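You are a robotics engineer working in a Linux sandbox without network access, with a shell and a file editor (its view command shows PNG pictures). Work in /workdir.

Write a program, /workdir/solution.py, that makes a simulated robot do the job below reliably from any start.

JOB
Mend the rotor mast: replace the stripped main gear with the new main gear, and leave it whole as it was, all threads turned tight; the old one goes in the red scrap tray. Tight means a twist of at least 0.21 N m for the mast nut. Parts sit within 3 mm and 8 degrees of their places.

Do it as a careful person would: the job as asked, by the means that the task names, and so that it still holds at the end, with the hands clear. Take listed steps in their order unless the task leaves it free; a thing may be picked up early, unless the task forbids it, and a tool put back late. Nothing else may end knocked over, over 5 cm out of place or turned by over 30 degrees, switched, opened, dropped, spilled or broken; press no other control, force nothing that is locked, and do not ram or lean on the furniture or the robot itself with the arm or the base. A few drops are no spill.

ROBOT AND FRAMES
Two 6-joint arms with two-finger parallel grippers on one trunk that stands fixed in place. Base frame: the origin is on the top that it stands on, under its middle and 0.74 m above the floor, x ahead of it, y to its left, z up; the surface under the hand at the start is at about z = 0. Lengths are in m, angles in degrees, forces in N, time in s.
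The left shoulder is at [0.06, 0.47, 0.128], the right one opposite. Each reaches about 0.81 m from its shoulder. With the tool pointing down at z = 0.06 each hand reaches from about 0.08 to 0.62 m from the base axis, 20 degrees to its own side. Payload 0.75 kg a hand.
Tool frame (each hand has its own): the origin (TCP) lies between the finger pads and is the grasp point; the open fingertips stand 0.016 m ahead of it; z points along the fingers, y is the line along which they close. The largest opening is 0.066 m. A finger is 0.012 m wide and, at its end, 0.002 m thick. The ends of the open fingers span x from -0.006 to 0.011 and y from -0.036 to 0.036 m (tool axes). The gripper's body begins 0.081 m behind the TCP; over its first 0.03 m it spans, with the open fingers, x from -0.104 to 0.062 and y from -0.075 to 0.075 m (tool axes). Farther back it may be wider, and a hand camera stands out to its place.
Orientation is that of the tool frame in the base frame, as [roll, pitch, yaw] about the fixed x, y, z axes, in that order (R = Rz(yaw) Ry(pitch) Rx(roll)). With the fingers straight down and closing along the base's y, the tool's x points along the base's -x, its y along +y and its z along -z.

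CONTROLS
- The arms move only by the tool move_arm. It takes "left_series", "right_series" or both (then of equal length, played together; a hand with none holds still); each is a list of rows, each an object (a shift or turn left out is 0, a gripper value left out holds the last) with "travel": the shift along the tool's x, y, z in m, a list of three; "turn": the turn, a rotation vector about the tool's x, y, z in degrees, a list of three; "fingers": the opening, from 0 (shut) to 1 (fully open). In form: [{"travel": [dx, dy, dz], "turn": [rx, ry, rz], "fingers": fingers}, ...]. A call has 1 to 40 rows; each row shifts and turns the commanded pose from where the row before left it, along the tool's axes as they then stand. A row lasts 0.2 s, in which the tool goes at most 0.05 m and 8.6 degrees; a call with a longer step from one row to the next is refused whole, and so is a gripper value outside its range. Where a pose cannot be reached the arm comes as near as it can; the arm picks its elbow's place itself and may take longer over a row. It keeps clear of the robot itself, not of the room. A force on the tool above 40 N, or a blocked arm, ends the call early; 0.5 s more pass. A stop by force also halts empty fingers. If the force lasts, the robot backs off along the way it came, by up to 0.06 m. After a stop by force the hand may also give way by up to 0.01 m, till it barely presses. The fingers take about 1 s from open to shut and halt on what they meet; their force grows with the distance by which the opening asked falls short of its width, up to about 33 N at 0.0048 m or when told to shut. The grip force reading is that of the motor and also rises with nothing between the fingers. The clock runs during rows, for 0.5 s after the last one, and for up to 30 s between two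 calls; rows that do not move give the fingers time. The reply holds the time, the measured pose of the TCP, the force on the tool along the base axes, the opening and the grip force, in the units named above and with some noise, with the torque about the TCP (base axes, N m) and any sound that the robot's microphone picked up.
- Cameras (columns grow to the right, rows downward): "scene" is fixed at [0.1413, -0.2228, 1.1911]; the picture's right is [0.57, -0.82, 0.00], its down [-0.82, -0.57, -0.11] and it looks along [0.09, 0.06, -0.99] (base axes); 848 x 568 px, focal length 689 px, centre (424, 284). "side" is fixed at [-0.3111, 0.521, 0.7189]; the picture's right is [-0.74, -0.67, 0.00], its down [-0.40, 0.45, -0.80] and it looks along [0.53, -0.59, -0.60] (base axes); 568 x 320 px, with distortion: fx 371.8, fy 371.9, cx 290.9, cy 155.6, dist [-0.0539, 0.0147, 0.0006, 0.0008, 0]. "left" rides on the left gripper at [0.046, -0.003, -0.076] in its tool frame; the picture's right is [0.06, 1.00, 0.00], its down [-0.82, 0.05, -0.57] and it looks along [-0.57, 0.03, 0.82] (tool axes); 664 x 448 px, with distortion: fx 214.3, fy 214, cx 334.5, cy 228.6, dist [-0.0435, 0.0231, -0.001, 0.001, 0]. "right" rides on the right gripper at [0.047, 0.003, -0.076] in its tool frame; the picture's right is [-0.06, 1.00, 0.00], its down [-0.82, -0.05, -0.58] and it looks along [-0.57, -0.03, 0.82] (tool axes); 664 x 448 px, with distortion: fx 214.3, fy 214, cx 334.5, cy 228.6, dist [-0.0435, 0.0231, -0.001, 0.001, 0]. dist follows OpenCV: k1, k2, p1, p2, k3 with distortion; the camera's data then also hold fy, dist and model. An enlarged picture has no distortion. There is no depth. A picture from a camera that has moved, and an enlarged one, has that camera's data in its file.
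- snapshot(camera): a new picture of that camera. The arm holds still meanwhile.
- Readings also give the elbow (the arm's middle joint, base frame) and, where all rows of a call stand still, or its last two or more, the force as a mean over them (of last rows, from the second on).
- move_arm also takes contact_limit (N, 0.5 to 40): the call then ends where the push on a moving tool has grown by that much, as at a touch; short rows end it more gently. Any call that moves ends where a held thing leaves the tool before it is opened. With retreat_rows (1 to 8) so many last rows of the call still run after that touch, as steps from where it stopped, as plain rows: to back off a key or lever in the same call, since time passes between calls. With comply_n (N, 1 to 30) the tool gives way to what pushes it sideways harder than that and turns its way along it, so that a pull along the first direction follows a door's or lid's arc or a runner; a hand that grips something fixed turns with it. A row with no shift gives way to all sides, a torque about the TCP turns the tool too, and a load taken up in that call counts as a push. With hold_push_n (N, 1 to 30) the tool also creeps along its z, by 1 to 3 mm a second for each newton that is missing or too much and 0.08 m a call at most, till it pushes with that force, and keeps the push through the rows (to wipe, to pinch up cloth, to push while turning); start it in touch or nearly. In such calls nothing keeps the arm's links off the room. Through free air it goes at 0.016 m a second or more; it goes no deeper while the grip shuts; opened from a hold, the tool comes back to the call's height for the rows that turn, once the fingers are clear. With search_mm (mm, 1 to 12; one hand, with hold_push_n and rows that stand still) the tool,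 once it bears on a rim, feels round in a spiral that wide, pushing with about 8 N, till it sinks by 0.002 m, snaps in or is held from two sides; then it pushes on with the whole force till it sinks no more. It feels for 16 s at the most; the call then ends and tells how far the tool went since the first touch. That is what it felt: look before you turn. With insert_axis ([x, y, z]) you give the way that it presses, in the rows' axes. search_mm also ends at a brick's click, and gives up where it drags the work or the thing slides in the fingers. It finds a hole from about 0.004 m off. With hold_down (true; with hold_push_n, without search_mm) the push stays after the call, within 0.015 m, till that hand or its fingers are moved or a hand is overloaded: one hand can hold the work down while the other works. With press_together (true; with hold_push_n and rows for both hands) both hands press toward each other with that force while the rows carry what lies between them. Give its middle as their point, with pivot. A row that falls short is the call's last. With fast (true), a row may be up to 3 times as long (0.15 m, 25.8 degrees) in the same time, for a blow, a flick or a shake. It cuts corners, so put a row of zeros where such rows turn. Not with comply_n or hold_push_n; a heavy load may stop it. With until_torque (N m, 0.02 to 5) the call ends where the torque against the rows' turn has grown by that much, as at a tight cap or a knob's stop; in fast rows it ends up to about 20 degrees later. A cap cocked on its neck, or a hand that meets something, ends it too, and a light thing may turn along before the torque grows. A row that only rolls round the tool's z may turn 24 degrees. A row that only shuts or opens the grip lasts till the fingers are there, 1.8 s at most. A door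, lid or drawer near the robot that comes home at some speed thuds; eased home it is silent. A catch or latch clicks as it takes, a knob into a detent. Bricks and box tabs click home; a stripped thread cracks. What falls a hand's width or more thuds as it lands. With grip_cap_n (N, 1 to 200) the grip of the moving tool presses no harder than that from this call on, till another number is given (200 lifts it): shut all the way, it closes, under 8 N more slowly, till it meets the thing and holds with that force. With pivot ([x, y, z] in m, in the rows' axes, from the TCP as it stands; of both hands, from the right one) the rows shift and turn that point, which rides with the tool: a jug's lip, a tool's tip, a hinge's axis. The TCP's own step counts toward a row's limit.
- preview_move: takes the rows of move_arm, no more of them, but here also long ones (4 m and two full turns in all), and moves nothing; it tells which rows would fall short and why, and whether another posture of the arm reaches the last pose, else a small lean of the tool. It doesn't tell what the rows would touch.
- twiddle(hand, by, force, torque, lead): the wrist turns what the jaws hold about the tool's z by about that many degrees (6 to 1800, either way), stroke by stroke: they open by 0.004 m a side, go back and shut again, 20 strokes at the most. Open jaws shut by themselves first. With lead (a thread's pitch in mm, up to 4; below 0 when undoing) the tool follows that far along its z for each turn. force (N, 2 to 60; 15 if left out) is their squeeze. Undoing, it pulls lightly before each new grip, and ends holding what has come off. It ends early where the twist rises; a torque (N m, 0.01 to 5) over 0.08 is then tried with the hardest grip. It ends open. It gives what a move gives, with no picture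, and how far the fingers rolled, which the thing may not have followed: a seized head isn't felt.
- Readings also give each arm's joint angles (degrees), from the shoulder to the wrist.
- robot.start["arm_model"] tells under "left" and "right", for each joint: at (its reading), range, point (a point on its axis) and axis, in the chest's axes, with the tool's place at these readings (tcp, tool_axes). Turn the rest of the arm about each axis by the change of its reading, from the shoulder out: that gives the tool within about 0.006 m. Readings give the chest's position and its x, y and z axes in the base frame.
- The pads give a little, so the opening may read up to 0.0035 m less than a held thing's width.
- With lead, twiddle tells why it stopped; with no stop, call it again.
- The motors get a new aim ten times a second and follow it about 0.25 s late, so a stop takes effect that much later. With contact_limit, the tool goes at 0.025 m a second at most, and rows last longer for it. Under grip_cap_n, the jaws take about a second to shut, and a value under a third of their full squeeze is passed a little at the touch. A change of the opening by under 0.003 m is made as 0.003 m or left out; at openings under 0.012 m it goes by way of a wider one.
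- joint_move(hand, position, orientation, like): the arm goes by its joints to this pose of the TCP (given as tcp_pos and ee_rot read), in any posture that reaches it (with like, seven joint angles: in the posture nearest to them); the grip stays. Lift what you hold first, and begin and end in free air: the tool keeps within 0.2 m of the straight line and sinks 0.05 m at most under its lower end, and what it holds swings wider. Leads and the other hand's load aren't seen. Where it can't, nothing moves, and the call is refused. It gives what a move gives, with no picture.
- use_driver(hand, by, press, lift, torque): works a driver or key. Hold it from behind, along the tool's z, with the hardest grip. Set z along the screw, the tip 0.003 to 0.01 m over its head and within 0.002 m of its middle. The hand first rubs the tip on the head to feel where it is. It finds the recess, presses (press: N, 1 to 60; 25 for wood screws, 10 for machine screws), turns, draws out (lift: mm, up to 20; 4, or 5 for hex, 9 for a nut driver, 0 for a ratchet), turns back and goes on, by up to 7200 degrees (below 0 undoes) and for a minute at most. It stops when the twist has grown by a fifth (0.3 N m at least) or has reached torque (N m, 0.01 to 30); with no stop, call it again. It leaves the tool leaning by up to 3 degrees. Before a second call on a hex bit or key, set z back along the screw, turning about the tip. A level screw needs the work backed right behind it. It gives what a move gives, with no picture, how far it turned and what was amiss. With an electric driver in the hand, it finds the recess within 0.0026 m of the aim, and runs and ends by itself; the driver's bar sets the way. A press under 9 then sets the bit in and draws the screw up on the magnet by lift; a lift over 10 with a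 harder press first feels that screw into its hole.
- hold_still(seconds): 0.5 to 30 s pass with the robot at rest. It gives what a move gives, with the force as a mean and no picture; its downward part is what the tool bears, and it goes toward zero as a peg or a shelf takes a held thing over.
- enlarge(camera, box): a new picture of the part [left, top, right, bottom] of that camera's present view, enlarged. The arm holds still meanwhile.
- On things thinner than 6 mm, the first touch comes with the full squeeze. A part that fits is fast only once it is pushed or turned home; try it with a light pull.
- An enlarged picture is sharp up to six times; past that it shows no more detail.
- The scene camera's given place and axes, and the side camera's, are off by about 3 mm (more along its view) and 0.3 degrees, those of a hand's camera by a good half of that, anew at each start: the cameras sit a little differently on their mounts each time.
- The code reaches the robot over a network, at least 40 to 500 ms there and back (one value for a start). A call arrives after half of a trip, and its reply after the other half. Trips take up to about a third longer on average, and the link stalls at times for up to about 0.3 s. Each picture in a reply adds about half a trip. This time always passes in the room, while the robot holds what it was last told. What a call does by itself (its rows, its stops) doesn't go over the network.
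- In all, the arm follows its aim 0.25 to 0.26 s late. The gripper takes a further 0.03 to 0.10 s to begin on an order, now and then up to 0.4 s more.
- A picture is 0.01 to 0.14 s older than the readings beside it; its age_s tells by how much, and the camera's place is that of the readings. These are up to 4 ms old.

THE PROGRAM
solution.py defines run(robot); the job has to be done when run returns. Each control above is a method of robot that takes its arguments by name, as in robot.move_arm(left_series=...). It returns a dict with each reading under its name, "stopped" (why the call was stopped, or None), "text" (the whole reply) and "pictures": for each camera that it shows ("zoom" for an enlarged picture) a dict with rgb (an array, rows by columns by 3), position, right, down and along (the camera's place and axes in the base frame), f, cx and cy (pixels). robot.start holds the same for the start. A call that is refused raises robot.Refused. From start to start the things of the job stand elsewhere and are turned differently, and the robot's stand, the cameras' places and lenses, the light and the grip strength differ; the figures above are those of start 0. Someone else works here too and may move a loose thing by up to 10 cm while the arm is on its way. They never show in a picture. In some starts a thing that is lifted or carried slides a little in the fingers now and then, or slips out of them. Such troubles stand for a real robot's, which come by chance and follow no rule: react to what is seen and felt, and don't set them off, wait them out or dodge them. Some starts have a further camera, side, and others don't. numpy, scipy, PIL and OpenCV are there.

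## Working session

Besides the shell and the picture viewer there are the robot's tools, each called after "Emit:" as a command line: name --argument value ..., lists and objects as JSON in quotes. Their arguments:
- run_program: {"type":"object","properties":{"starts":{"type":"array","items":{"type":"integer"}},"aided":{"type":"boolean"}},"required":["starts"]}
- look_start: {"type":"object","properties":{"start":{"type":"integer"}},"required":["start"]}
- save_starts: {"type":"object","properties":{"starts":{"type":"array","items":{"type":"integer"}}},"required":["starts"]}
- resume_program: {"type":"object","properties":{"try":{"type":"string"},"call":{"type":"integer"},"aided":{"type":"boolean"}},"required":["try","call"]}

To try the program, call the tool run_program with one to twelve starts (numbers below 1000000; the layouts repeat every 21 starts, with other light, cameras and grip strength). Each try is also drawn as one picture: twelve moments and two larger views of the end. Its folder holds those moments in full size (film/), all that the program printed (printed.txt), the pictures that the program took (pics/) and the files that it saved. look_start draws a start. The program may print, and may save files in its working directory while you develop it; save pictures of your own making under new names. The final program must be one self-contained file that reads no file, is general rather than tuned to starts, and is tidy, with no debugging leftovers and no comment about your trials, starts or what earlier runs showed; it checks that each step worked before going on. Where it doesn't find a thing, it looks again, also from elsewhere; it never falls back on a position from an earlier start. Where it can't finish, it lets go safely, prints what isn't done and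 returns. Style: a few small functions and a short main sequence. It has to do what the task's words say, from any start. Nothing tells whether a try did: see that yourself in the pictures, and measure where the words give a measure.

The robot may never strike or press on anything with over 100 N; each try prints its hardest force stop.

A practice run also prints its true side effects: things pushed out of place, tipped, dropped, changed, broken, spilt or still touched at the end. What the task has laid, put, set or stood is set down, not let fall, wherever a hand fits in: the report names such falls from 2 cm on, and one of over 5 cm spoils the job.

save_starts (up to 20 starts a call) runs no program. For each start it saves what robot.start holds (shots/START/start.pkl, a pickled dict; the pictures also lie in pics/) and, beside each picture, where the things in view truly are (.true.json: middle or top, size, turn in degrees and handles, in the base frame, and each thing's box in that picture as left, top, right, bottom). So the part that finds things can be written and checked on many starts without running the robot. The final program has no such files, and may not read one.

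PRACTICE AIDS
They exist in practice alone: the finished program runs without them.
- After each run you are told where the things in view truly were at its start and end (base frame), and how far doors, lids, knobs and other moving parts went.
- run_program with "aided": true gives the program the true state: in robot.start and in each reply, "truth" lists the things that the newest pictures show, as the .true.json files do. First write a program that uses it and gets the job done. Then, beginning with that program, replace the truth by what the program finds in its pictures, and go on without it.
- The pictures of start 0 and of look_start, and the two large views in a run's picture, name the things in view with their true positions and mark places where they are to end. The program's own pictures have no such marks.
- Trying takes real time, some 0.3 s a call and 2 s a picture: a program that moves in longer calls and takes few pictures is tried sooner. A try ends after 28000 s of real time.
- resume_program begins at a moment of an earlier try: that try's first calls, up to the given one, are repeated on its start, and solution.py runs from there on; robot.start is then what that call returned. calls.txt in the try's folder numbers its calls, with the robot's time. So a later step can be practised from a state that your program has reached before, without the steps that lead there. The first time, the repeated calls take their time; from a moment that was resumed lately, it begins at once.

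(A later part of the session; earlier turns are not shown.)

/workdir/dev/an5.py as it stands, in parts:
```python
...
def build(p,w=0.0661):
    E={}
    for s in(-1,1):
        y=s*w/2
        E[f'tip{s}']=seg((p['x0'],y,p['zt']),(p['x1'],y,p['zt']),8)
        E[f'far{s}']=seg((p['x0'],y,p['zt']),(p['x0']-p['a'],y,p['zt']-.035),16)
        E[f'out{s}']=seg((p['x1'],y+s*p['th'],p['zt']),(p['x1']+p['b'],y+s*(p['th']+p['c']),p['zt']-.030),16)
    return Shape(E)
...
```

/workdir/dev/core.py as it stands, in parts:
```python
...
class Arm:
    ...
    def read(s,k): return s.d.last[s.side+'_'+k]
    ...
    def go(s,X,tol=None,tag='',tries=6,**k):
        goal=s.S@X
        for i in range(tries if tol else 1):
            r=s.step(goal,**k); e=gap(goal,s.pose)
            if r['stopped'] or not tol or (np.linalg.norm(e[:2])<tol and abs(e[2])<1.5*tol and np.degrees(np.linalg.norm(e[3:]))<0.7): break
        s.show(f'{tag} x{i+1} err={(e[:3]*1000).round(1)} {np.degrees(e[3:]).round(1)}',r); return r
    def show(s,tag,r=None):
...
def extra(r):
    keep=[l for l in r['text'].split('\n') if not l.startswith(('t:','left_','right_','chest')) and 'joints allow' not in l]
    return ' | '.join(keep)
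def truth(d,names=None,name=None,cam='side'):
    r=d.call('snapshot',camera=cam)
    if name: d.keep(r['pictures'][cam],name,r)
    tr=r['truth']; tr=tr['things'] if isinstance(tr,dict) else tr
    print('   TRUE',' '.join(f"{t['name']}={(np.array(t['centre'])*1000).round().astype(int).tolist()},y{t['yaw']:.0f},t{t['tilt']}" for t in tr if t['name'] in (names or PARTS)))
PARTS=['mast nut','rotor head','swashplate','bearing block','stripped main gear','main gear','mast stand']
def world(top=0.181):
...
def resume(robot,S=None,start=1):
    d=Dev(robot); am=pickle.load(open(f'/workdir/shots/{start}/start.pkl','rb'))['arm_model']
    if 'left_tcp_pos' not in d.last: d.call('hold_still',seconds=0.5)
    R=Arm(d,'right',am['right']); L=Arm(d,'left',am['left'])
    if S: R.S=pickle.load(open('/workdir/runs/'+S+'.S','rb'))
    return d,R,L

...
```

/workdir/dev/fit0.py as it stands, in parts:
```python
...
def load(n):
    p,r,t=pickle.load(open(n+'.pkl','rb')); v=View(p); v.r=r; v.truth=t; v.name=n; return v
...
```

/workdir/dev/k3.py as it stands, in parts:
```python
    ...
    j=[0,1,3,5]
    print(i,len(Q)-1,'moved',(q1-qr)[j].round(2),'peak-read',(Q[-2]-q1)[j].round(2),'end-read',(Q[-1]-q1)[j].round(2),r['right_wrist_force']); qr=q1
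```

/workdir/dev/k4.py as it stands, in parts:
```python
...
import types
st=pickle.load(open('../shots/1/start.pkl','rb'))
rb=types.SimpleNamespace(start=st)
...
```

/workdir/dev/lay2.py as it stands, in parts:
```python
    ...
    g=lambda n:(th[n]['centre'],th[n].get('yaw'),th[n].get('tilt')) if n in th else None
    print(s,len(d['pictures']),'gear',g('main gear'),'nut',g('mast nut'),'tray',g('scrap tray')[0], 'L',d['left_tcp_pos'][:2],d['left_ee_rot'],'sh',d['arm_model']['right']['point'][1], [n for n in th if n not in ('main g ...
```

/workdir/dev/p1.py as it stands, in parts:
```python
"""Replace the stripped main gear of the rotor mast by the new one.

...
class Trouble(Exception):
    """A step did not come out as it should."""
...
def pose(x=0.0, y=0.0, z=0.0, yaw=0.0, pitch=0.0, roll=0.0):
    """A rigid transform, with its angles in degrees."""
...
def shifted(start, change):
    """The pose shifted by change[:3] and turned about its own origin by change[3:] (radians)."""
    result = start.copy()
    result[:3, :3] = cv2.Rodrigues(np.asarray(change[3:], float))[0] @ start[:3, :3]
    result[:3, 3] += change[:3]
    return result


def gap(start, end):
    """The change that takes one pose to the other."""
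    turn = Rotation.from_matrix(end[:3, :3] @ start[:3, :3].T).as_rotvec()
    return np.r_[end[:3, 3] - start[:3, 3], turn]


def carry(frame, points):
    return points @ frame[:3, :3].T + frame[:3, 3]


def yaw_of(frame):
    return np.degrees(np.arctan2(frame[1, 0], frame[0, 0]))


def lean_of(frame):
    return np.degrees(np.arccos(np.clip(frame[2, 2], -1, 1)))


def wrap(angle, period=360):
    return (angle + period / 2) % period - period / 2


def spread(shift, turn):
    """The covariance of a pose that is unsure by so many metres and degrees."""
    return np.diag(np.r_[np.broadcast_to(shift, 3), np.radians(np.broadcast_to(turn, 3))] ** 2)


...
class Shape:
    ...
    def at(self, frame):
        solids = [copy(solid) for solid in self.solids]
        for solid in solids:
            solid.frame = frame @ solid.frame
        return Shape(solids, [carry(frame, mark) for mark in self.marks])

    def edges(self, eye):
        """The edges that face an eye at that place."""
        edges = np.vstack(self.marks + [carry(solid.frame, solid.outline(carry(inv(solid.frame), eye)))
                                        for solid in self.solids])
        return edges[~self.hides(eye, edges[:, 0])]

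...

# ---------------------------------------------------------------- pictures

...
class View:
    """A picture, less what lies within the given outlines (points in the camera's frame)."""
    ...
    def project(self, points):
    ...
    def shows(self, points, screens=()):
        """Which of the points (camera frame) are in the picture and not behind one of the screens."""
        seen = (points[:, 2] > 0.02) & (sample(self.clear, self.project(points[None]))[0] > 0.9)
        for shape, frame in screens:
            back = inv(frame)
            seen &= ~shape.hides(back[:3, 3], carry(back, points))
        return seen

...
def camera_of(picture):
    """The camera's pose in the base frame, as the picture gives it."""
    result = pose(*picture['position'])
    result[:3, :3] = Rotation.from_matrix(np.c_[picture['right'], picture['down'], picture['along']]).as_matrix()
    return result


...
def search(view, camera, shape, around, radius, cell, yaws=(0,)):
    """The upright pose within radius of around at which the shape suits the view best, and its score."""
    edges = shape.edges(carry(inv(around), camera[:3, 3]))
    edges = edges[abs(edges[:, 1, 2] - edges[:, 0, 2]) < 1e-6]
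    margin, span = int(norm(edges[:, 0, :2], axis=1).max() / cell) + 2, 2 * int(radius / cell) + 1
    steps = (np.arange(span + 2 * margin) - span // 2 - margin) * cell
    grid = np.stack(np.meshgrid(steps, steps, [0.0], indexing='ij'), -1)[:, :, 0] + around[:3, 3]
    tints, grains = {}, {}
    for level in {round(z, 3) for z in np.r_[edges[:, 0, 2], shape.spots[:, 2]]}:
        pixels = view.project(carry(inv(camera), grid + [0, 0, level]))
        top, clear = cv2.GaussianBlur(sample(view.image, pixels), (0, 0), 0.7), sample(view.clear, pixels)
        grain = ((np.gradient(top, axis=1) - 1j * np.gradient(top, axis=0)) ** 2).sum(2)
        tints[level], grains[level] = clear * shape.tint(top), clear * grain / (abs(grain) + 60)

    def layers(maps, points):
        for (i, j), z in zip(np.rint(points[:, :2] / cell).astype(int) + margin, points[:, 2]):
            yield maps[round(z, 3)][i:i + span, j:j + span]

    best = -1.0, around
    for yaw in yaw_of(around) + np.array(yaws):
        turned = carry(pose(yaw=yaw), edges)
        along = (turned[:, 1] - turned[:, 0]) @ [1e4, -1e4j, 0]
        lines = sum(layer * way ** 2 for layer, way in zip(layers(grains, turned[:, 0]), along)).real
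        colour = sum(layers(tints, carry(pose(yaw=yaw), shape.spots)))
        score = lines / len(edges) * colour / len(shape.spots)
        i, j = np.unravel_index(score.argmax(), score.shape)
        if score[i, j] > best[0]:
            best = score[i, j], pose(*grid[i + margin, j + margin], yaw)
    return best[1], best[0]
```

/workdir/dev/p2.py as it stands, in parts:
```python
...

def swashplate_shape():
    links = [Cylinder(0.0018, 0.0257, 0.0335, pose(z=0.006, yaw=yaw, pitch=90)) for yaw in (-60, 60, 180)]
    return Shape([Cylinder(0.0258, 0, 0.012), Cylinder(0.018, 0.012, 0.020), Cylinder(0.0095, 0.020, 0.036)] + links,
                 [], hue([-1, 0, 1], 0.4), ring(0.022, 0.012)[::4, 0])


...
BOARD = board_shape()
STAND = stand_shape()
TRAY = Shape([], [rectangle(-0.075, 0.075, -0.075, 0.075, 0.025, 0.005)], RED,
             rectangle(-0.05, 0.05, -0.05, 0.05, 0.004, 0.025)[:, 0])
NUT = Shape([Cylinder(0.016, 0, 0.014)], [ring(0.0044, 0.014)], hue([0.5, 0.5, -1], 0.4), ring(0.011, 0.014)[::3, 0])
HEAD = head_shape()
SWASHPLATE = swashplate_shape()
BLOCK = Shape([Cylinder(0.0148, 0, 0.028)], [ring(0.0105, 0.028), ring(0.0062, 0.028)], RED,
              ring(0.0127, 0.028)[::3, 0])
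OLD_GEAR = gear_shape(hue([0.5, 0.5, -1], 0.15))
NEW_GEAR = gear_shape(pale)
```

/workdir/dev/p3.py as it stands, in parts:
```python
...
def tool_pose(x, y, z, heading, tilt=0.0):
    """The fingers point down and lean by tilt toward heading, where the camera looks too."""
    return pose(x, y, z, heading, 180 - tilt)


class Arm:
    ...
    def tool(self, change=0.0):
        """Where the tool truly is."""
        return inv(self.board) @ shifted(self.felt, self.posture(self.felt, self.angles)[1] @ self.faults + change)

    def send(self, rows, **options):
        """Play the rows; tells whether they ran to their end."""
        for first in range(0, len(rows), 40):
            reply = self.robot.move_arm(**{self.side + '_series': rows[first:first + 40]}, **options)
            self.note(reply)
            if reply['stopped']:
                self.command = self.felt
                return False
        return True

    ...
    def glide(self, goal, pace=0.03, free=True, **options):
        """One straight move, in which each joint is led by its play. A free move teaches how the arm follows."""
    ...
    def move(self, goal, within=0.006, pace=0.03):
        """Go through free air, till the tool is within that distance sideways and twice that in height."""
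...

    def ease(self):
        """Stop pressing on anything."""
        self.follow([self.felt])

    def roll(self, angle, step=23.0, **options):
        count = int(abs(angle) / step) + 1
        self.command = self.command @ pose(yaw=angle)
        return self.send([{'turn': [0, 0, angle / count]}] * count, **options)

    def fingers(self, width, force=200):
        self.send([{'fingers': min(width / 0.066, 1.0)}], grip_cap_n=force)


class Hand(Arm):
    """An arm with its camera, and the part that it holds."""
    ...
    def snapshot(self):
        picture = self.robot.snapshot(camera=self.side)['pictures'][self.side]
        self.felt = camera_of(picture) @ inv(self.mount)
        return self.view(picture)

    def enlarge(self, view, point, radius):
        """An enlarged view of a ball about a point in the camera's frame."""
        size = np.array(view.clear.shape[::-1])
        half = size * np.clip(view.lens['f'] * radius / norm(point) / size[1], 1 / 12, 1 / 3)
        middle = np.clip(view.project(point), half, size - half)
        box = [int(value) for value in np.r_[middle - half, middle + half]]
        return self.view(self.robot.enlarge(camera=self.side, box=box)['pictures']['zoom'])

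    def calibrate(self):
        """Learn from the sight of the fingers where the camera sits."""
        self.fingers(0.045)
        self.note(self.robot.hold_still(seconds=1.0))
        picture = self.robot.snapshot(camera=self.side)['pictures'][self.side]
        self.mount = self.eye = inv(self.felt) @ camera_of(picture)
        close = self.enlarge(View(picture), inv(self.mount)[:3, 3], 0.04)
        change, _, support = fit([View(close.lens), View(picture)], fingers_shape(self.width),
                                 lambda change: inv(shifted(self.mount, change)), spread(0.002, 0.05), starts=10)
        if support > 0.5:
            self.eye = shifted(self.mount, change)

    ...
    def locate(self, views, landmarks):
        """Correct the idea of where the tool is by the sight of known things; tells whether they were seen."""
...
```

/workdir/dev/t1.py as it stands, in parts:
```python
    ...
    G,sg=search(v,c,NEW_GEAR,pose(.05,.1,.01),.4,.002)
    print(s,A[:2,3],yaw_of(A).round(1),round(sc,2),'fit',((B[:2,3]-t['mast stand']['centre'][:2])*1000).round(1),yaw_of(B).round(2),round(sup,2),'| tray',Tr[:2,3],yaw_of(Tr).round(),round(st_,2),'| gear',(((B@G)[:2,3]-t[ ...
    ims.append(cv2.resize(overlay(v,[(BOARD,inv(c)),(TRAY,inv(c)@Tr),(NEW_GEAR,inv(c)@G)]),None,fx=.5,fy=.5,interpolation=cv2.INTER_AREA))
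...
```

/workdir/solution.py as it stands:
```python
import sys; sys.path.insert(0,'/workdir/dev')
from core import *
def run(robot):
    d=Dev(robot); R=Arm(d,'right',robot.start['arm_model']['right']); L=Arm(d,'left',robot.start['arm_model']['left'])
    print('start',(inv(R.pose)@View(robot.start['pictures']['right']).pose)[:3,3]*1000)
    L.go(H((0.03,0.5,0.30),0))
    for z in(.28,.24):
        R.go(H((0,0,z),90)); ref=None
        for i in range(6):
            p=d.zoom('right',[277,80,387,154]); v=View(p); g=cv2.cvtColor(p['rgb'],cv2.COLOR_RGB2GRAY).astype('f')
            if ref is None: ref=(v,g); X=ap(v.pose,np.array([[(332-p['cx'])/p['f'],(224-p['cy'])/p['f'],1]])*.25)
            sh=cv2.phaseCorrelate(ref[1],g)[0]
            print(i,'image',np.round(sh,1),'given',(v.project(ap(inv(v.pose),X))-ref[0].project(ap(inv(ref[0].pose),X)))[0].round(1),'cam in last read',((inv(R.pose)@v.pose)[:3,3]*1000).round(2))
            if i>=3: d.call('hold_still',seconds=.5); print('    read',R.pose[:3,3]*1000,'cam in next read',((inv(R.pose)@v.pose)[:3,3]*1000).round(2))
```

```bash
cd /workdir/dev; python - <<'EOF'
s=open('p3.py').read()
s=s.replace('''    def ease(self):''','''    def ceiling(self, goal):
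        """The greatest height to which the arm can raise the tool over this pose."""
        shoulder, elbow, wrist = np.array(self.model['point'])[[1, 3, 5]]
        span = norm(elbow - shoulder) + norm(wrist - elbow) - 0.008
        way = carry(inv(self.chest) @ self.board @ goal, np.array([0, 0, -norm(self.model['tcp'] - wrist)])) - shoulder
        return goal[2, 3] - way[2] + np.sqrt(max(span ** 2 - way[:2] @ way[:2], 0))

    def ease(self):''')
s+='''
    def camera(self):
        return self.tool() @ self.eye

    def check_hold(self, view):
        """Measure how the part sits between the fingers; raises if it is not there."""
        part = self.part
        close = self.enlarge(view, carry(inv(self.eye) @ self.hold, np.array([0, 0, 0.01])), part.radius + 0.015)
        change, _, support = fit([view, close], part.shape, lambda change: inv(self.eye) @ shifted(self.hold, change),
                                 spread([0.003, 0.001, 0.003], [1, 3, 3]))
        if support < 0.25 or abs(self.width - part.width) > 0.004:
            raise Trouble(f'the {part.name} is not between the fingers')
        self.hold = shifted(self.hold, change)

    def lower(self, place):
        """Lower the held part straight to the place till it bears on something; returns how far above it is then."""
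        goal = place @ inv(self.hold)
        start = self.tool()[2, 3] - goal[2, 3]
        for level in np.r_[np.linspace(start, -0.004, int(start / 0.01) + 2)[1:], -0.007, -0.010, -0.013]:
            going = self.glide(pose(z=level) @ goal, 0.005, free=False)
            height = self.tool()[2, 3] - goal[2, 3]
            if not going or height - level > (0.0025 if level < -0.003 else 0.005):
                break
        return height

    def lift(self, height):
        """Rise straight up to that height."""
        start = self.tool()
        rise = min(height, self.ceiling(start)) - start[2, 3]
        if rise > 0.003:
            for level in np.linspace(0, rise, int(rise / 0.04) + 2)[1:]:
                self.glide(pose(z=level) @ start, 0.01, free=False)

    def release(self):
        self.ease()
        self.fingers(self.part.width + 0.02)
        self.part = None
'''
open('p3.py','w').write(s)
EOF
cat > p4.py <<'EOF'


# ---------------------------------------------------------------- the bench

BOARD_TOP = 0.010
MAST_TOP = 0.175
CLEAR = 0.225  # a tool at this height passes over the mast with any part


class Thing:
    """seat: the height of its place on the mast; pad: how high the fingers take it; width: the grip's reading;
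    period: the turn after which it looks the same; tilt: the lean that keeps the palm off the mast."""

    def __init__(self, name, shape, radius, period, seat=0.0, pad=0.0, width=0.0, tilt=0.0):
        self.name, self.shape, self.radius, self.period = name, shape, radius, period
        self.seat, self.pad, self.width, self.tilt = seat, pad, width, tilt
        self.place = pose(z=seat)

    def grasp(self, heading, tilt=0.0):
        """The tool's pose that has the part between the pads."""
        upright = tool_pose(0, 0, self.pad, heading - yaw_of(self.place), tilt)
        return self.place @ upright @ pose(0 if self.shape is NUT else -0.003, 0, -0.010)


class Bench:
    """The two hands, and what is known of the things on the board."""

    def __init__(self, robot):
        self.robot, self.left, self.right = robot, Hand(robot, 'left'), Hand(robot, 'right')
        self.nut = Thing('mast nut', NUT, 0.016, 0, 0.167, 0.0095, 0.0304)
        self.head = Thing('rotor head', HEAD, 0.03, 180, 0.138, 0.010, 0.0313)
        self.swashplate = Thing('swashplate', SWASHPLATE, 0.035, 120, 0.102, 0.028, 0.0182)
        self.block = Thing('bearing block', BLOCK, 0.02, 0, 0.074, 0.018, 0.029)
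        self.old_gear = Thing('stripped gear', OLD_GEAR, 0.056, 180, 0.046, 0.021, 0.0313, 32)
        self.new_gear = Thing('new gear', NEW_GEAR, 0.056, 180, 0.046, 0.021, 0.0313, 32)
        self.tray = Thing('scrap tray', TRAY, 0.1, 90)
        self.stack = [self.old_gear, self.block, self.swashplate, self.head, self.nut]
        self.loose = [self.new_gear, self.tray]

    def landmarks(self, without=None):
        return sum((part.shape.at(part.place) for part in self.stack if part is not without), BOARD + STAND)

    def look(self, hand):
        view = hand.snapshot()
        hand.locate([view], self.landmarks())
        return view


def rest(hand):
    """Take the hand up and aside, out of the way of the other hand and of the scene camera."""
    hand.lift(CLEAR)
    side = 1 if hand.side == 'left' else -1
    hand.move(inv(hand.board) @ tool_pose(0.28, side * 0.45, 0.28, 0), 0.02)


def travel(hand, goal, within=0.004):
    """Go to the goal from above, and over the mast where the way leads past it."""
    start = hand.tool()
    way = np.linspace(start[:2, 3], goal[:2, 3], 20)
    if norm(way[-1] - way[0]) > 0.03 or np.degrees(norm(gap(start, goal)[3:])) > 20:
        height = max(start[2, 3], goal[2, 3]) if norm(way, axis=1).min() > 0.17 else max(CLEAR, goal[2, 3])
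        hand.lift(height)
        hand.move(pose(z=min(height, hand.ceiling(goal)) - goal[2, 3]) @ goal, 0.01)
    hand.move(goal, within)


def spot(views, camera, thing, around, radius, screens=()):
    """Seek a thing within radius of around and note its place; tells whether it was seen."""
    yaws = np.arange(-thing.period / 2, thing.period / 2, 4) if thing.period else [0]
    rough, score = search(views[0], camera, thing.shape, around, radius, max(0.001, radius / 130), yaws)
    lean = 4 if thing.radius > 0.05 else 0.5
    change, _, support = fit(views, thing.shape, lambda change: inv(camera) @ shifted(rough, change),
                             spread([0.002, 0.002, 0.0005 * lean], [lean, lean, 4 if thing.period else 0.01]), screens)
    if score > 0.15 and support > 0.35:
        thing.place = shifted(rough, change)
        return True
    return False


def survey(bench):
    """Find the board and the loose things with the scene camera, and let each hand get its bearings."""
    for hand in (bench.left, bench.right):
        rest(hand)
        hand.calibrate()
    picture = bench.robot.snapshot(camera='scene')['pictures']['scene']
    view, camera = View(picture), camera_of(picture)
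    rough = search(view, camera, BOARD, pose(0.35), 0.35, 0.005, range(-180, 180, 2))[0]
    change, _, support = fit([view], BOARD, lambda change: inv(camera) @ shifted(rough, change),
                             spread([0.006, 0.006, 1e-4], [0.01, 0.01, 1]))
    if support < 0.5:
        raise Trouble('the board was not found')
    bench.left.board = bench.right.board = shifted(rough, change)
    for thing in bench.loose:
        spot([view], inv(bench.left.board) @ camera, thing, pose(0.05, 0, BOARD_TOP), 0.45)
    for x, y, z in (0.05, -0.1, 0.25), (0, -0.02, 0.24):
        travel(bench.right, tool_pose(x, y, z, 90))
        bench.look(bench.right)


def sight(bench, hand, thing, radius):
    """Look for a thing near its last place."""
    view = bench.look(hand)
    camera = hand.camera()
    close = hand.enlarge(view, carry(inv(camera) @ thing.place, np.array([0, 0, 0.01])), thing.radius + 0.02)
    around = pose(*thing.place[:2, 3], thing.seat if thing in bench.stack else BOARD_TOP, yaw_of(thing.place))
    return spot([view, close], camera, thing, around, radius, [(bench.landmarks(thing), inv(camera))])


def pick(bench, hand, part, heading, tilt=0.0):
    hand.fingers(part.width + 0.02)
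    for rise, radius in (0.08, 0.12), (0.03, 0.01):
        travel(hand, pose(z=min(rise, CLEAR - part.place[2, 3] - part.pad)) @ part.grasp(heading, tilt))
        if not sight(bench, hand, part, 0.005 if part in bench.stack else radius):
            raise Trouble(f'the {part.name} was not found')
    hand.move(pose(z=0.008) @ part.grasp(heading, tilt), 0.0015, 0.01)
    hand.move(part.grasp(heading, tilt), 0.001, 0.005)
    hand.fingers(0, 25)
    hand.part, hand.hold = part, inv(part.grasp(heading, tilt)) @ part.place
    hand.lift(CLEAR if part in bench.stack else 0.09)
    (bench.stack if part in bench.stack else bench.loose).remove(part)
    hand.check_hold(hand.snapshot())


def set_down(bench, hand, place):
    part = hand.part
    travel(hand, pose(z=0.05) @ place @ inv(hand.hold))
    hand.check_hold(bench.look(hand))
    hand.move(pose(z=0.008) @ place @ inv(hand.hold), 0.002, 0.015)
    hand.lower(place)
    hand.release()
    part.place = place
    bench.loose.append(part)
    hand.lift(0.1)


def thread_on(bench, hand, seat):
    """Slide the held part down the mast."""
    part = hand.part
    travel(hand, pose(z=MAST_TOP + 0.025 - seat[2, 3]) @ seat @ inv(hand.hold))
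    hand.check_hold(bench.look(hand))
    hand.move(pose(z=MAST_TOP + 0.006 - seat[2, 3]) @ seat @ inv(hand.hold), 0.0008, 0.01)
    height = hand.lower(seat)
    part.place = pose(z=height) @ seat
    return height


def put_on(bench, hand, yaw=0.0):
    part = hand.part
    if thread_on(bench, hand, pose(z=part.seat, yaw=yaw)) > 0.004:
        raise Trouble(f'the {part.name} does not go down the mast')
    hand.release()
    bench.stack.append(part)
    hand.lift(hand.tool()[2, 3] + 0.03)
    sight(bench, hand, part, 0.004)
    hand.lift(CLEAR)


def grip_nut(bench, hand, wrist, force):
    """Take the nut on the mast with the wrist wound to that angle."""
    nut = bench.nut
    hand.fingers(0.046)
    hand.roll(wrist - np.degrees(hand.angles[5]))
    sight(bench, hand, nut, 0.004)
    hand.move(tool_pose(*nut.place[:2, 3], nut.place[2, 3] + 0.0195, yaw_of(hand.tool()) + 180), 0.001)
    hand.fingers(0, force)


def unscrew(bench):
    hand, nut = bench.right, bench.nut
    travel(hand, pose(z=0.025) @ nut.grasp(90))
    sight(bench, hand, nut, 0.004)
    hand.move(nut.grasp(90), 0.0015, 0.01)
    for stroke in range(7):
        grip_nut(bench, hand, 165, 15 if stroke else 200)
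        hand.roll(-330)
    hand.fingers(0.046)
    hand.roll(330 / 2)


def park(bench, part, x, y, yaw):
    pick(bench, bench.right, part, 90)
    set_down(bench, bench.right, pose(x, y, BOARD_TOP, yaw))


def scrap(bench):
    hand = bench.right
    travel(hand, tool_pose(*bench.tray.place[:2, 3], 0.15, 62))
    sight(bench, hand, bench.tray, 0.12)
    pick(bench, hand, bench.old_gear, 62, 32)
    set_down(bench, hand, pose(*bench.tray.place[:2, 3], 0.014, -10))
    rest(hand)


def fit_gear(bench):
    hand, gear = bench.left, bench.new_gear
    travel(hand, tool_pose(0.05, 0.3, 0.22, -90))
    bench.look(hand)
    travel(hand, pose(z=0.12) @ gear.grasp(-60))
    sight(bench, hand, gear, 0.12)
    gear.place = gear.place @ pose(yaw=wrap(yaw_of(gear.place), 180) - yaw_of(gear.place))
    pick(bench, hand, gear, -60 + yaw_of(gear.place) / 2)
    set_down(bench, hand, pose(0.07, 0.2, BOARD_TOP))
    for z in (0.18, 0.10):
        travel(hand, pose(z=z) @ tool_pose(0, 0, 0.04, -69, 32))
        bench.look(hand)
    pick(bench, hand, gear, -69, 32)
    put_on(bench, hand)
    rest(hand)


def refit(bench, part):
    pick(bench, bench.right, part, 90 + yaw_of(part.place))
    put_on(bench, bench.right)


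def screw_on(bench):
    hand, nut = bench.right, bench.nut
    pick(bench, hand, nut, 90 + yaw_of(nut.place))
    thread_on(bench, hand, pose(z=0.174))


STEPS = [
    ('find the work', survey),
    ('unscrew the nut', unscrew),
    ('take off the nut', lambda bench: park(bench, bench.nut, 0.135, -0.2, -90)),
    ('take off the head', lambda bench: park(bench, bench.head, 0.13, -0.07, 0)),
    ('take off the swashplate', lambda bench: park(bench, bench.swashplate, 0.04, -0.125, -90)),
    ('take off the block', lambda bench: park(bench, bench.block, -0.04, -0.125, -90)),
    ('scrap the old gear', scrap),
    ('fit the new gear', fit_gear),
    ('refit the block', lambda bench: refit(bench, bench.block)),
    ('refit the swashplate', lambda bench: refit(bench, bench.swashplate)),
    ('refit the head', lambda bench: refit(bench, bench.head)),
    ('screw on the nut', screw_on),
]


def run(robot):
    bench = Bench(robot)
    for name, step in STEPS:
        step(bench)
EOF
cat > hooks.py <<'EOF'


# ---- dev hooks
import pickle, os, time, traceback
np.set_printoptions(precision=4, suppress=True, linewidth=220)
NAMES = {'stripped gear': 'stripped main gear', 'new gear': 'main gear'}
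HALF = {'mast nut': .007, 'rotor head': .0145, 'swashplate': .018, 'bearing block': .014, 'stripped gear': .014, 'new gear': .014, 'scrap tray': .0125}
class Spy:
    def __init__(s, robot): s.r = robot; s.n = 0; s.truth = {}; s.start = robot.start; s.Refused = robot.Refused; s.last = None; s.k = 0
    def __getattr__(s, name):
        def call(**k):
            r = getattr(s.r, name)(**k); s.n += 1
            if 'left_tcp_pos' in r: s.last = r
            if r.get('truth') is not None:
                tr = r['truth']; tr = tr['things'] if isinstance(tr, dict) else tr
                s.truth.update({t['name']: dict(t, n=s.n) for t in tr})
            odd = [l for l in r['text'].split('\n') if name in ('move_arm', 'hold_still') and not l.startswith(('t:', 'left_', 'right_', 'chest')) and 'joints allow' not in l and l.strip()]
            if r.get('stopped') or odd: print(f'[{s.n}] !!', r.get('stopped'), ' | '.join(odd)[:260])
            return r
        return call
SPY = BENCH = None
def D(A): return f"{(A[:3,3]*1000).round(1)} y{yaw_of(A):.1f} l{lean_of(A):.1f}"
def vs_truth(name, A):
    t = SPY.truth.get(NAMES.get(name, name))
    if not t or t['n'] < SPY.n - 2: return ''
    B = pose(*SITE) if SITE else BENCH.right.board
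    c = carry(B @ A, np.array([-.004 * (name == 'swashplate'), 0, HALF[name]]))
    return f" |est-true {((c - t['centre'])*1000).round(1)} ty{t['yaw']+90:.1f} tt{t['tilt']}"
SITE = None
LASTFIT = []
_fit, _search = fit, search
def fit(views, shape, seen, doubt, screens=(), starts=6):
    r = _fit(views, shape, seen, doubt, screens, starts); LASTFIT[:] = [r[2], r[0]]
    SPY.k += 1
    if PICS:
        from PIL import Image
        view, frame = views[-1], seen(r[0]); im = view.lens['rgb'].copy()
        X = carry(frame, shape.edges(inv(frame)[:3, 3])[:, 0])
        for u in view.project(X[view.shows(X, screens)]): cv2.circle(im, tuple(int(x) for x in np.round(u * 16)), 12, (255, 0, 255), -1, cv2.LINE_AA, 4)
        Image.fromarray(im).save(f'f{SPY.n:04d}_{SPY.k}.jpg', quality=88)
    return r
def search(*a, **k):
    r = _search(*a, **k); search.score = r[1]; return r
def wrapm(cls, name, after):
    f = getattr(cls, name)
    def g(self, *a, **k):
        n0 = SPY.n; t0 = self.tool()
        try: r = f(self, *a, **k)
        except Trouble as e: after(self, 'TROUBLE', n0, t0, *a, **k); raise
        after(self, r, n0, t0, *a, **k); return r
    setattr(cls, name, g)
def F(h): return SPY.last[h.side + '_wrist_force'] if SPY.last else ''
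def E(e): return f"{(e[:3]*1000).round(1)} {np.degrees(e[3:]).round(1)}"
wrapm(Hand, 'locate', lambda h, r, n0, t0, *a: print(f'[{SPY.n}] look {r} s{LASTFIT[0]:.2f} shift {E(gap(t0, h.tool()))} at {(h.tool()[:3,3]*1000).round()}'))
wrapm(Hand, 'check_hold', lambda h, r, n0, t0, *a: print(f'[{SPY.n}] hold {r or ""} {h.part.name} s{LASTFIT[0]:.2f} w{h.width} d {E(LASTFIT[1])} part {D(h.tool() @ h.hold)}' + vs_truth(h.part.name, h.tool() @ h.hold)))
wrapm(Hand, 'calibrate', lambda h, r, n0, t0: print(f'[{SPY.n}] calibrate s{LASTFIT[0]:.2f} {E(LASTFIT[1])} eye {(h.eye[:3,3]*1000).round(1)}'))
wrapm(Hand, 'lower', lambda h, r, n0, t0, p: print(f'[{SPY.n}] lower x{SPY.n-n0} {r*1000:.1f} part {D(h.tool() @ h.hold)} F{F(h)}'))
wrapm(Arm, 'move', lambda h, r, n0, t0, g, *a, **k: VERBOSE and print(f'[{SPY.n}]   move {r or ""} x{SPY.n-n0} to {(g[:3,3]*1000).round()} err {E(gap(g, h.tool()))} play {np.degrees(h.play).round(2)}'))
wrapm(Arm, 'glide', lambda h, r, n0, t0, g, *a, **k: VERBOSE > 1 and print(f'[{SPY.n}]     glide to {(g[:3,3]*1000).round()} err {E(gap(g, h.tool()))} F{F(h)}'))
wrapm(Arm, 'roll', lambda h, r, n0, t0, *a, **k: print(f'[{SPY.n}] roll {a} {r} q6 {np.degrees(h.angles[5]):.1f} tw {h.twist} at {(h.tool()[:3,3]*1000).round(1)} w{h.width} F{F(h)}'))
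_spot = spot
def spot(views, camera, thing, *a, **k):
    old = thing.place; r = _spot(views, camera, thing, *a, **k)
    print(f'[{SPY.n}] spot {thing.name} {r} c{search.score:.2f} s{LASTFIT[0]:.2f} {D(thing.place)}' + vs_truth(thing.name, thing.place)); return r
def things(b): return {k: v for k, v in vars(b).items() if isinstance(v, Thing)}
def save(b, i):
    key = {id(v): k for k, v in things(b).items()}
    st = dict(n=SPY.n, site=SITE, places={k: v.place for k, v in things(b).items()}, lists={k: [key[id(t)] for t in v] for k, v in vars(b).items() if isinstance(v, list)},
              hands={s: {k: (key.get(id(v)) if k == 'part' else v) for k, v in vars(getattr(b, s)).items() if k != 'robot'} for s in ('left', 'right')})
    pickle.dump(st, open(f'state{i}.pkl', 'wb')); print(f'==== step {i} at call {SPY.n} ({time.time()-T0:.0f} s)')
def run(robot):
    global SPY, BENCH, SITE, T0
    T0 = time.time(); SPY = Spy(robot); first = 0
    if RESUME:
        st = pickle.load(open(f'/workdir/runs/{RESUME[0]}/state{RESUME[1]}.pkl', 'rb')); first = RESUME[1]
        SPY.start = dict(pickle.load(open(f'/workdir/runs/{RESUME[0]}/start.pk', 'rb'))); SPY.n = st['n']; SITE = st['site']
    pickle.dump(dict(SPY.start), open('start.pk', 'wb'))
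    b = BENCH = Bench(SPY)
    if RESUME:
        for k, v in st['places'].items(): getattr(b, k).place = v
        for k, v in st['lists'].items(): setattr(b, k, [getattr(b, t) for t in v])
        for s, v in st['hands'].items():
            h = getattr(b, s); vars(h).update(v); h.part = h.part and getattr(b, h.part)
    elif 'truth' in robot.start:
        tr = robot.start['truth']; tr = tr['things'] if isinstance(tr, dict) else tr
        SITE = [t['centre'][:2] for t in tr if t['name'] == 'mast stand'][0]
    try:
        for i, (name, step) in enumerate(STEPS):
            if first <= i < LAST:
                save(b, i); print('====', name); step(b)
        save(b, min(LAST, len(STEPS)))
        extra(b)
    except Exception: traceback.print_exc(file=__import__('sys').stdout)
def extra(b): pass
RESUME, LAST, VERBOSE, PICS = None, 99, 0, True
EOF
cat > build.sh <<'EOF'
#!/bin/bash
# build.sh final | build.sh dev 'python lines'
cd /workdir/dev
if [ "$1" = final ]; then cat p1.py p2.py p3.py p4.py > ../solution.py; else (cat p1.py p2.py p3.py p4.py hooks.py; echo "$2") > ../solution.py; fi
python -c "import ast;ast.parse(open('/workdir/solution.py').read())"
EOF
chmod +x build.sh; ./build.sh dev 'LAST=4; VERBOSE=1'
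```

```text
(no output)
```

Emit:
run_program --starts '[1]' --aided true

```text
start 1: the program ran to its end; ended at 15 s after 11 calls; force stops 0; side effects: none; picture: runs/015_start1/film.png
truly, at the start (base frame, m): main gear middle [0.284, 0.22, 0.024], turned 128.0 degrees; bearing block middle [0.27, -0.08, 0.088], turned -90.0 degrees; swashplate middle [0.266, -0.08, 0.12], turned -90.0 degrees; rotor head middle [0.27, -0.08, 0.152], turned -90.0 degrees; mast nut middle [0.27, -0.08, 0.174], turned -90.0 degrees; stripped main gear middle [0.27, -0.08, 0.06], turned -90.0 degrees; red scrap tray inside top [0.285, -0.33, 0.014], turned -90.0 degrees; blue tool box lid middle [0.623, 0.355, 0.27], turned to -0.0 degrees (shut 0.0, open 100.0); scrap tray middle [0.285, -0.33, 0.023], turned -90.0 degrees; blue tool box middle [0.631, 0.352, 0.115], turned 65.0 degrees; mast stand middle [0.27, -0.08, 0.093], turned -90.0 degrees; rotor project board middle [0.325, -0.08, 0.01], turned -90.0 degrees; rotor leaflet middle [0.568, -0.426, 0.133], turned -90.0 degrees
truly, at the end (base frame, m): main gear middle [0.284, 0.22, 0.024], turned 128.0 degrees; bearing block middle [0.27, -0.08, 0.088], turned -90.0 degrees; swashplate middle [0.266, -0.08, 0.12], turned -90.0 degrees; rotor head middle [0.27, -0.08, 0.152], turned -90.0 degrees; mast nut middle [0.27, -0.08, 0.174], turned -90.0 degrees; stripped main gear middle [0.27, -0.08, 0.06], turned -90.0 degrees; red scrap tray inside top [0.285, -0.33, 0.014], turned -90.0 degrees; scrap tray middle [0.285, -0.33, 0.023], turned -90.0 degrees; rotor leaflet middle [0.568, -0.426, 0.133], turned -90.0 degrees; blue tool box lid middle [0.623, 0.355, 0.27], turned to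 -0.0 degrees (shut 0.0, open 100.0); blue tool box middle [0.631, 0.352, 0.115], turned 65.0 degrees
truly, parts that move: blue tool box lid turns from 0 (shut) to 100 (open) degrees: -0 at the start, -0 to -0 on the way, -0 at the end
==== step 0 at call 0 (0 s)
==== find the work
[1]   move  x1 to [280. 450. 280.] err [-2.  -1.4  0.3] [ 0.1 -0.4  0.1] play [0.17 0.99 0.51 0.24 0.23 0.19]
[5] calibrate s0.70 [-0.2 -2.2  0.2] [ 0.  0. -0.] eye [ 45.9  -4.4 -74.8]
[6]   move  x1 to [ 280. -450.  280.] err [-1.3 -0.8  0.2] [ 0.5 -0.2  0. ] play [0.16 1.01 0.52 0.25 0.24 0.2 ]
[10] calibrate s0.68 [ 1.5  1.9 -1.7] [ 0.  0. -0.] eye [ 48.5   2.9 -77.6]
Traceback (most recent call last):
  File "solution.py", line 916, in run
    save(b, i); print('====', name); step(b)
                                     ~~~~^^^
  File "solution.py", line 679, in survey
    spot([view], inv(bench.left.board) @ camera, thing, pose(0.05, 0, BOARD_TOP), 0.45)
    ~~~~^^^^^^^^^^^^^^^^^^^^^^^^^^^^^^^^^^^^^^^^^^^^^^^^^^^^^^^^^^^^^^^^^^^^^^^^^^^^^^^
  File "solution.py", line 889, in spot
    old = thing.place; r = _spot(views, camera, thing, *a, **k)
                           ~~~~~^^^^^^^^^^^^^^^^^^^^^^^^^^^^^^^
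  File "solution.py", line 655, in spot
    rough, score = search(views[0], camera, thing.shape, around, radius, max(0.001, radius / 130), yaws)
                   ~~~~~~^^^^^^^^^^^^^^^^^^^^^^^^^^^^^^^^^^^^^^^^^^^^^^^^^^^^^^^^^^^^^^^^^^^^^^^^^^^^^^^
  File "solution.py", line 869, in search
    r = _search(*a, **k); search.score = r[1]; return r
  File "solution.py", line 279, in search
    lines = sum(layer * way ** 2 for layer, way in zip(layers(grains, turned[:, 0]), along)).real
            ~~~^^^^^^^^^^^^^^^^^^^^^^^^^^^^^^^^^^^^^^^^^^^^^^^^^^^^^^^^^^^^^^^^^^^^^^^^^^^^^
  File "solution.py", line 279, in <genexpr>
    lines = sum(layer * way ** 2 for layer, way in zip(layers(grains, turned[:, 0]), along)).real
                                                   ~~~^^^^^^^^^^^^^^^^^^^^^^^^^^^^^^^^^^^^^
  File "solution.py", line 273, in layers
    yield maps[round(z, 3)][i:i + span, j:j + span]
          ~~~~^^^^^^^^^^^^^
KeyError: np.float64(0.009)
```

```bash
cd /workdir/dev; python - <<'EOF'
s=open('p1.py').read()
s=s.replace("for level in {round(z, 3) for z in np.r_[edges[:, 0, 2], shape.spots[:, 2]]}:","for level in set(np.r_[edges[:, 0, 2], shape.spots[:, 2]].round(5)):")
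s=s.replace("points[:, 2]):\n            yield maps[round(z, 3)]","points[:, 2].round(5)):\n            yield maps[z]")
open('p1.py','w').write(s)
EOF
./build.sh dev 'LAST=4; VERBOSE=1'
```

```text
(no output)
```

Emit:
run_program --starts '[1]' --aided true

```text
start 1: the program ran to its end; ended at 249 s after 138 calls; force stops 0; side effects: none; picture: runs/016_start1/film.png
truly, at the start (base frame, m): main gear middle [0.284, 0.22, 0.024], turned 128.0 degrees; bearing block middle [0.27, -0.08, 0.088], turned -90.0 degrees; swashplate middle [0.266, -0.08, 0.12], turned -90.0 degrees; rotor head middle [0.27, -0.08, 0.152], turned -90.0 degrees; mast nut middle [0.27, -0.08, 0.174], turned -90.0 degrees; stripped main gear middle [0.27, -0.08, 0.06], turned -90.0 degrees; red scrap tray inside top [0.285, -0.33, 0.014], turned -90.0 degrees; blue tool box lid middle [0.623, 0.355, 0.27], turned to -0.0 degrees (shut 0.0, open 100.0); scrap tray middle [0.285, -0.33, 0.023], turned -90.0 degrees; blue tool box middle [0.631, 0.352, 0.115], turned 65.0 degrees; mast stand middle [0.27, -0.08, 0.093], turned -90.0 degrees; rotor project board middle [0.325, -0.08, 0.01], turned -90.0 degrees; rotor leaflet middle [0.568, -0.426, 0.133], turned -90.0 degrees
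truly, at the end (base frame, m): main gear middle [0.284, 0.22, 0.024], turned 128.0 degrees; bearing block middle [0.269, -0.081, 0.088], turned -90.0 degrees; swashplate middle [0.265, -0.081, 0.12], turned -90.0 degrees; rotor head middle [0.397, -0.151, 0.025], turned -91.0 degrees; mast nut middle [0.404, -0.285, 0.017], turned -28.0 degrees; stripped main gear middle [0.269, -0.081, 0.06], turned -90.0 degrees; red scrap tray inside top [0.285, -0.33, 0.014], turned -90.0 degrees; rotor project board middle [0.325, -0.08, 0.01], turned -90.0 degrees; mast stand middle [0.269, -0.081, 0.093], turned -90.0 degrees; scrap tray middle [0.285, -0.33, 0.023], turned -90.0 degrees; rotor leaflet middle [0.568, -0.426, 0.133], turned -90.0 degrees; blue tool box lid middle [0.623, 0.355, 0.27], turned to -0.0 degrees (shut 0.0, open 100.0); blue tool box middle [0.631, 0.352, 0.115], turned 65.0 degrees; quad project board middle [0.137, -0.1, -0.232], turned -90.0 degrees
truly, parts that move: blue tool box lid turns from 0 (shut) to 100 (open) degrees: -0 at the start, -0 to -0 on the way, -0 at the end
 y-0.2 l0.4 |est-true [-1.2  3.8 -2.4] ty151.0 tt0
[99]   move  x1 to [ 134. -200.  225.] err [-1.3 -1.5 -2.4] [0.6 0.8 0.1] play [0.06 1.05 0.33 0.18 0.1  0.17]
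[100]   move  x1 to [ 134. -200.   74.] err [-0.3 -2.  -1.8] [ 0.1  0.1 -0.1] play [0.09 1.05 0.28 0.2  0.06 0.2 ]
[101] look True s0.83 shift [ 0.3  0.7 -0.1] [ 0. -0. -0.] at [ 134. -201.   72.]
[102] hold  mast nut s0.81 w0.0308 d [ 1.9  0.1 -2.2] [ 0.  -0.2 -0. ] part [ 133.5 -200.9   60.4] y-90.0 l0.2 |est-true [ 2.5  5.1 -2.6] ty61.0 tt1
[103]   move  x1 to [ 136. -200.   30.] err [1.1 0.2 1.4] [0.1 0.1 0.1] play [0.09 1.05 0.32 0.2  0.1  0.19]
[104] lower x1 4.5 part [ 136.6 -199.5   14.5] y-89.9 l0.4 F[-3.6, -1.8, 24.1]
==== step 3 at call 108 (330 s)
==== take off the head
[114]   move  x1 to [  0.   3. 235.] err [-0.3  1.1 -1.7] [-0.6 -0.6 -0.2] play [0.06 1.02 0.31 0.15 0.1  0.25]
[115]   move  x1 to [  0.   3. 235.] err [-1.   1.6 -1.7] [-0.2 -0.2  0.2] play [0.09 1.03 0.31 0.18 0.09 0.26]
[116] look True s0.60 shift [ 1.  -0.4  0.1] [0.1 0.1 0.1] at [ -2.   3. 233.]
[117] spot rotor head True c0.72 s0.65 [ -0.4   0.2 137.9] y-26.5 l0.5 |est-true [-0.3  0.3 -0.6] ty-27.0 tt0
[118]   move  x1 to [ -0.   3. 188.] err [ 1.1  0.3 -2. ] [-0.3 -0.1 -0.1] play [0.09 1.   0.32 0.17 0.09 0.25]
[119] look True s0.68 shift [-0.4 -0.9  0.2] [-0.1  0.  -0.1] at [ -2.   2. 186.]
[120] spot rotor head True c0.57 s0.63 [  0.    0.1 138. ] y-26.5 l0.5 |est-true [-0.   0.3 -0.5] ty-27.0 tt0
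[121]   move  x1 to [ -0.   3. 166.] err [1.  0.6 1. ] [-0.1 -0.1  0.1] play [0.09 0.98 0.37 0.17 0.13 0.24]
[122]   move  x1 to [ -0.   3. 158.] err [ 0.   0.  -0.7] [ 0.  -0.1 -0.2] play [0.09 0.98 0.35 0.17 0.11 0.22]
[127] hold  rotor head s0.60 w0.0313 d [-0.8 -0.4  0.2] [-0.4  1.6 -0.7] part [ -2.2  -0.4 201.7] y-26.1 l2.3 |est-true [-0.1  0.2 -0.8] ty-27.0 tt0
[129]   move  x1 to [129. -69. 225.] err [-0.8 -0.9 -1.6] [0.1 0.8 0. ] play [0.06 0.97 0.37 0.11 0.08 0.2 ]
[130]   move  x1 to [129. -69.  80.] err [-0.7  0.1 -0.2] [-0.   0.3  0.2] play [0.06 0.96 0.38 0.14 0.1  0.17]
[131] look True s0.77 shift [ 1.4 -0.5  0.2] [-0.  -0.2 -0. ] at [128. -71.  80.]
[132] hold  rotor head s0.57 w0.0313 d [ 0.5 -0.1 -0.6] [ 0.3  0.7 -0.2] part [128.9 -72.7  60.5] y0.4 l0.7 |est-true [-0.2  1.4 -1. ] ty0.0 tt2
[133]   move  x1 to [129. -68.  38.] err [-0.9  1.7  0.4] [0.2 0.1 0.2] play [0.08 0.96 0.39 0.12 0.1  0.15]
[134] lower x1 -1.3 part [129.4 -67.7   8.7] y0.1 l0.5 F[0.2, 1.4, 10.6]
==== step 4 at call 138 (406 s)
```

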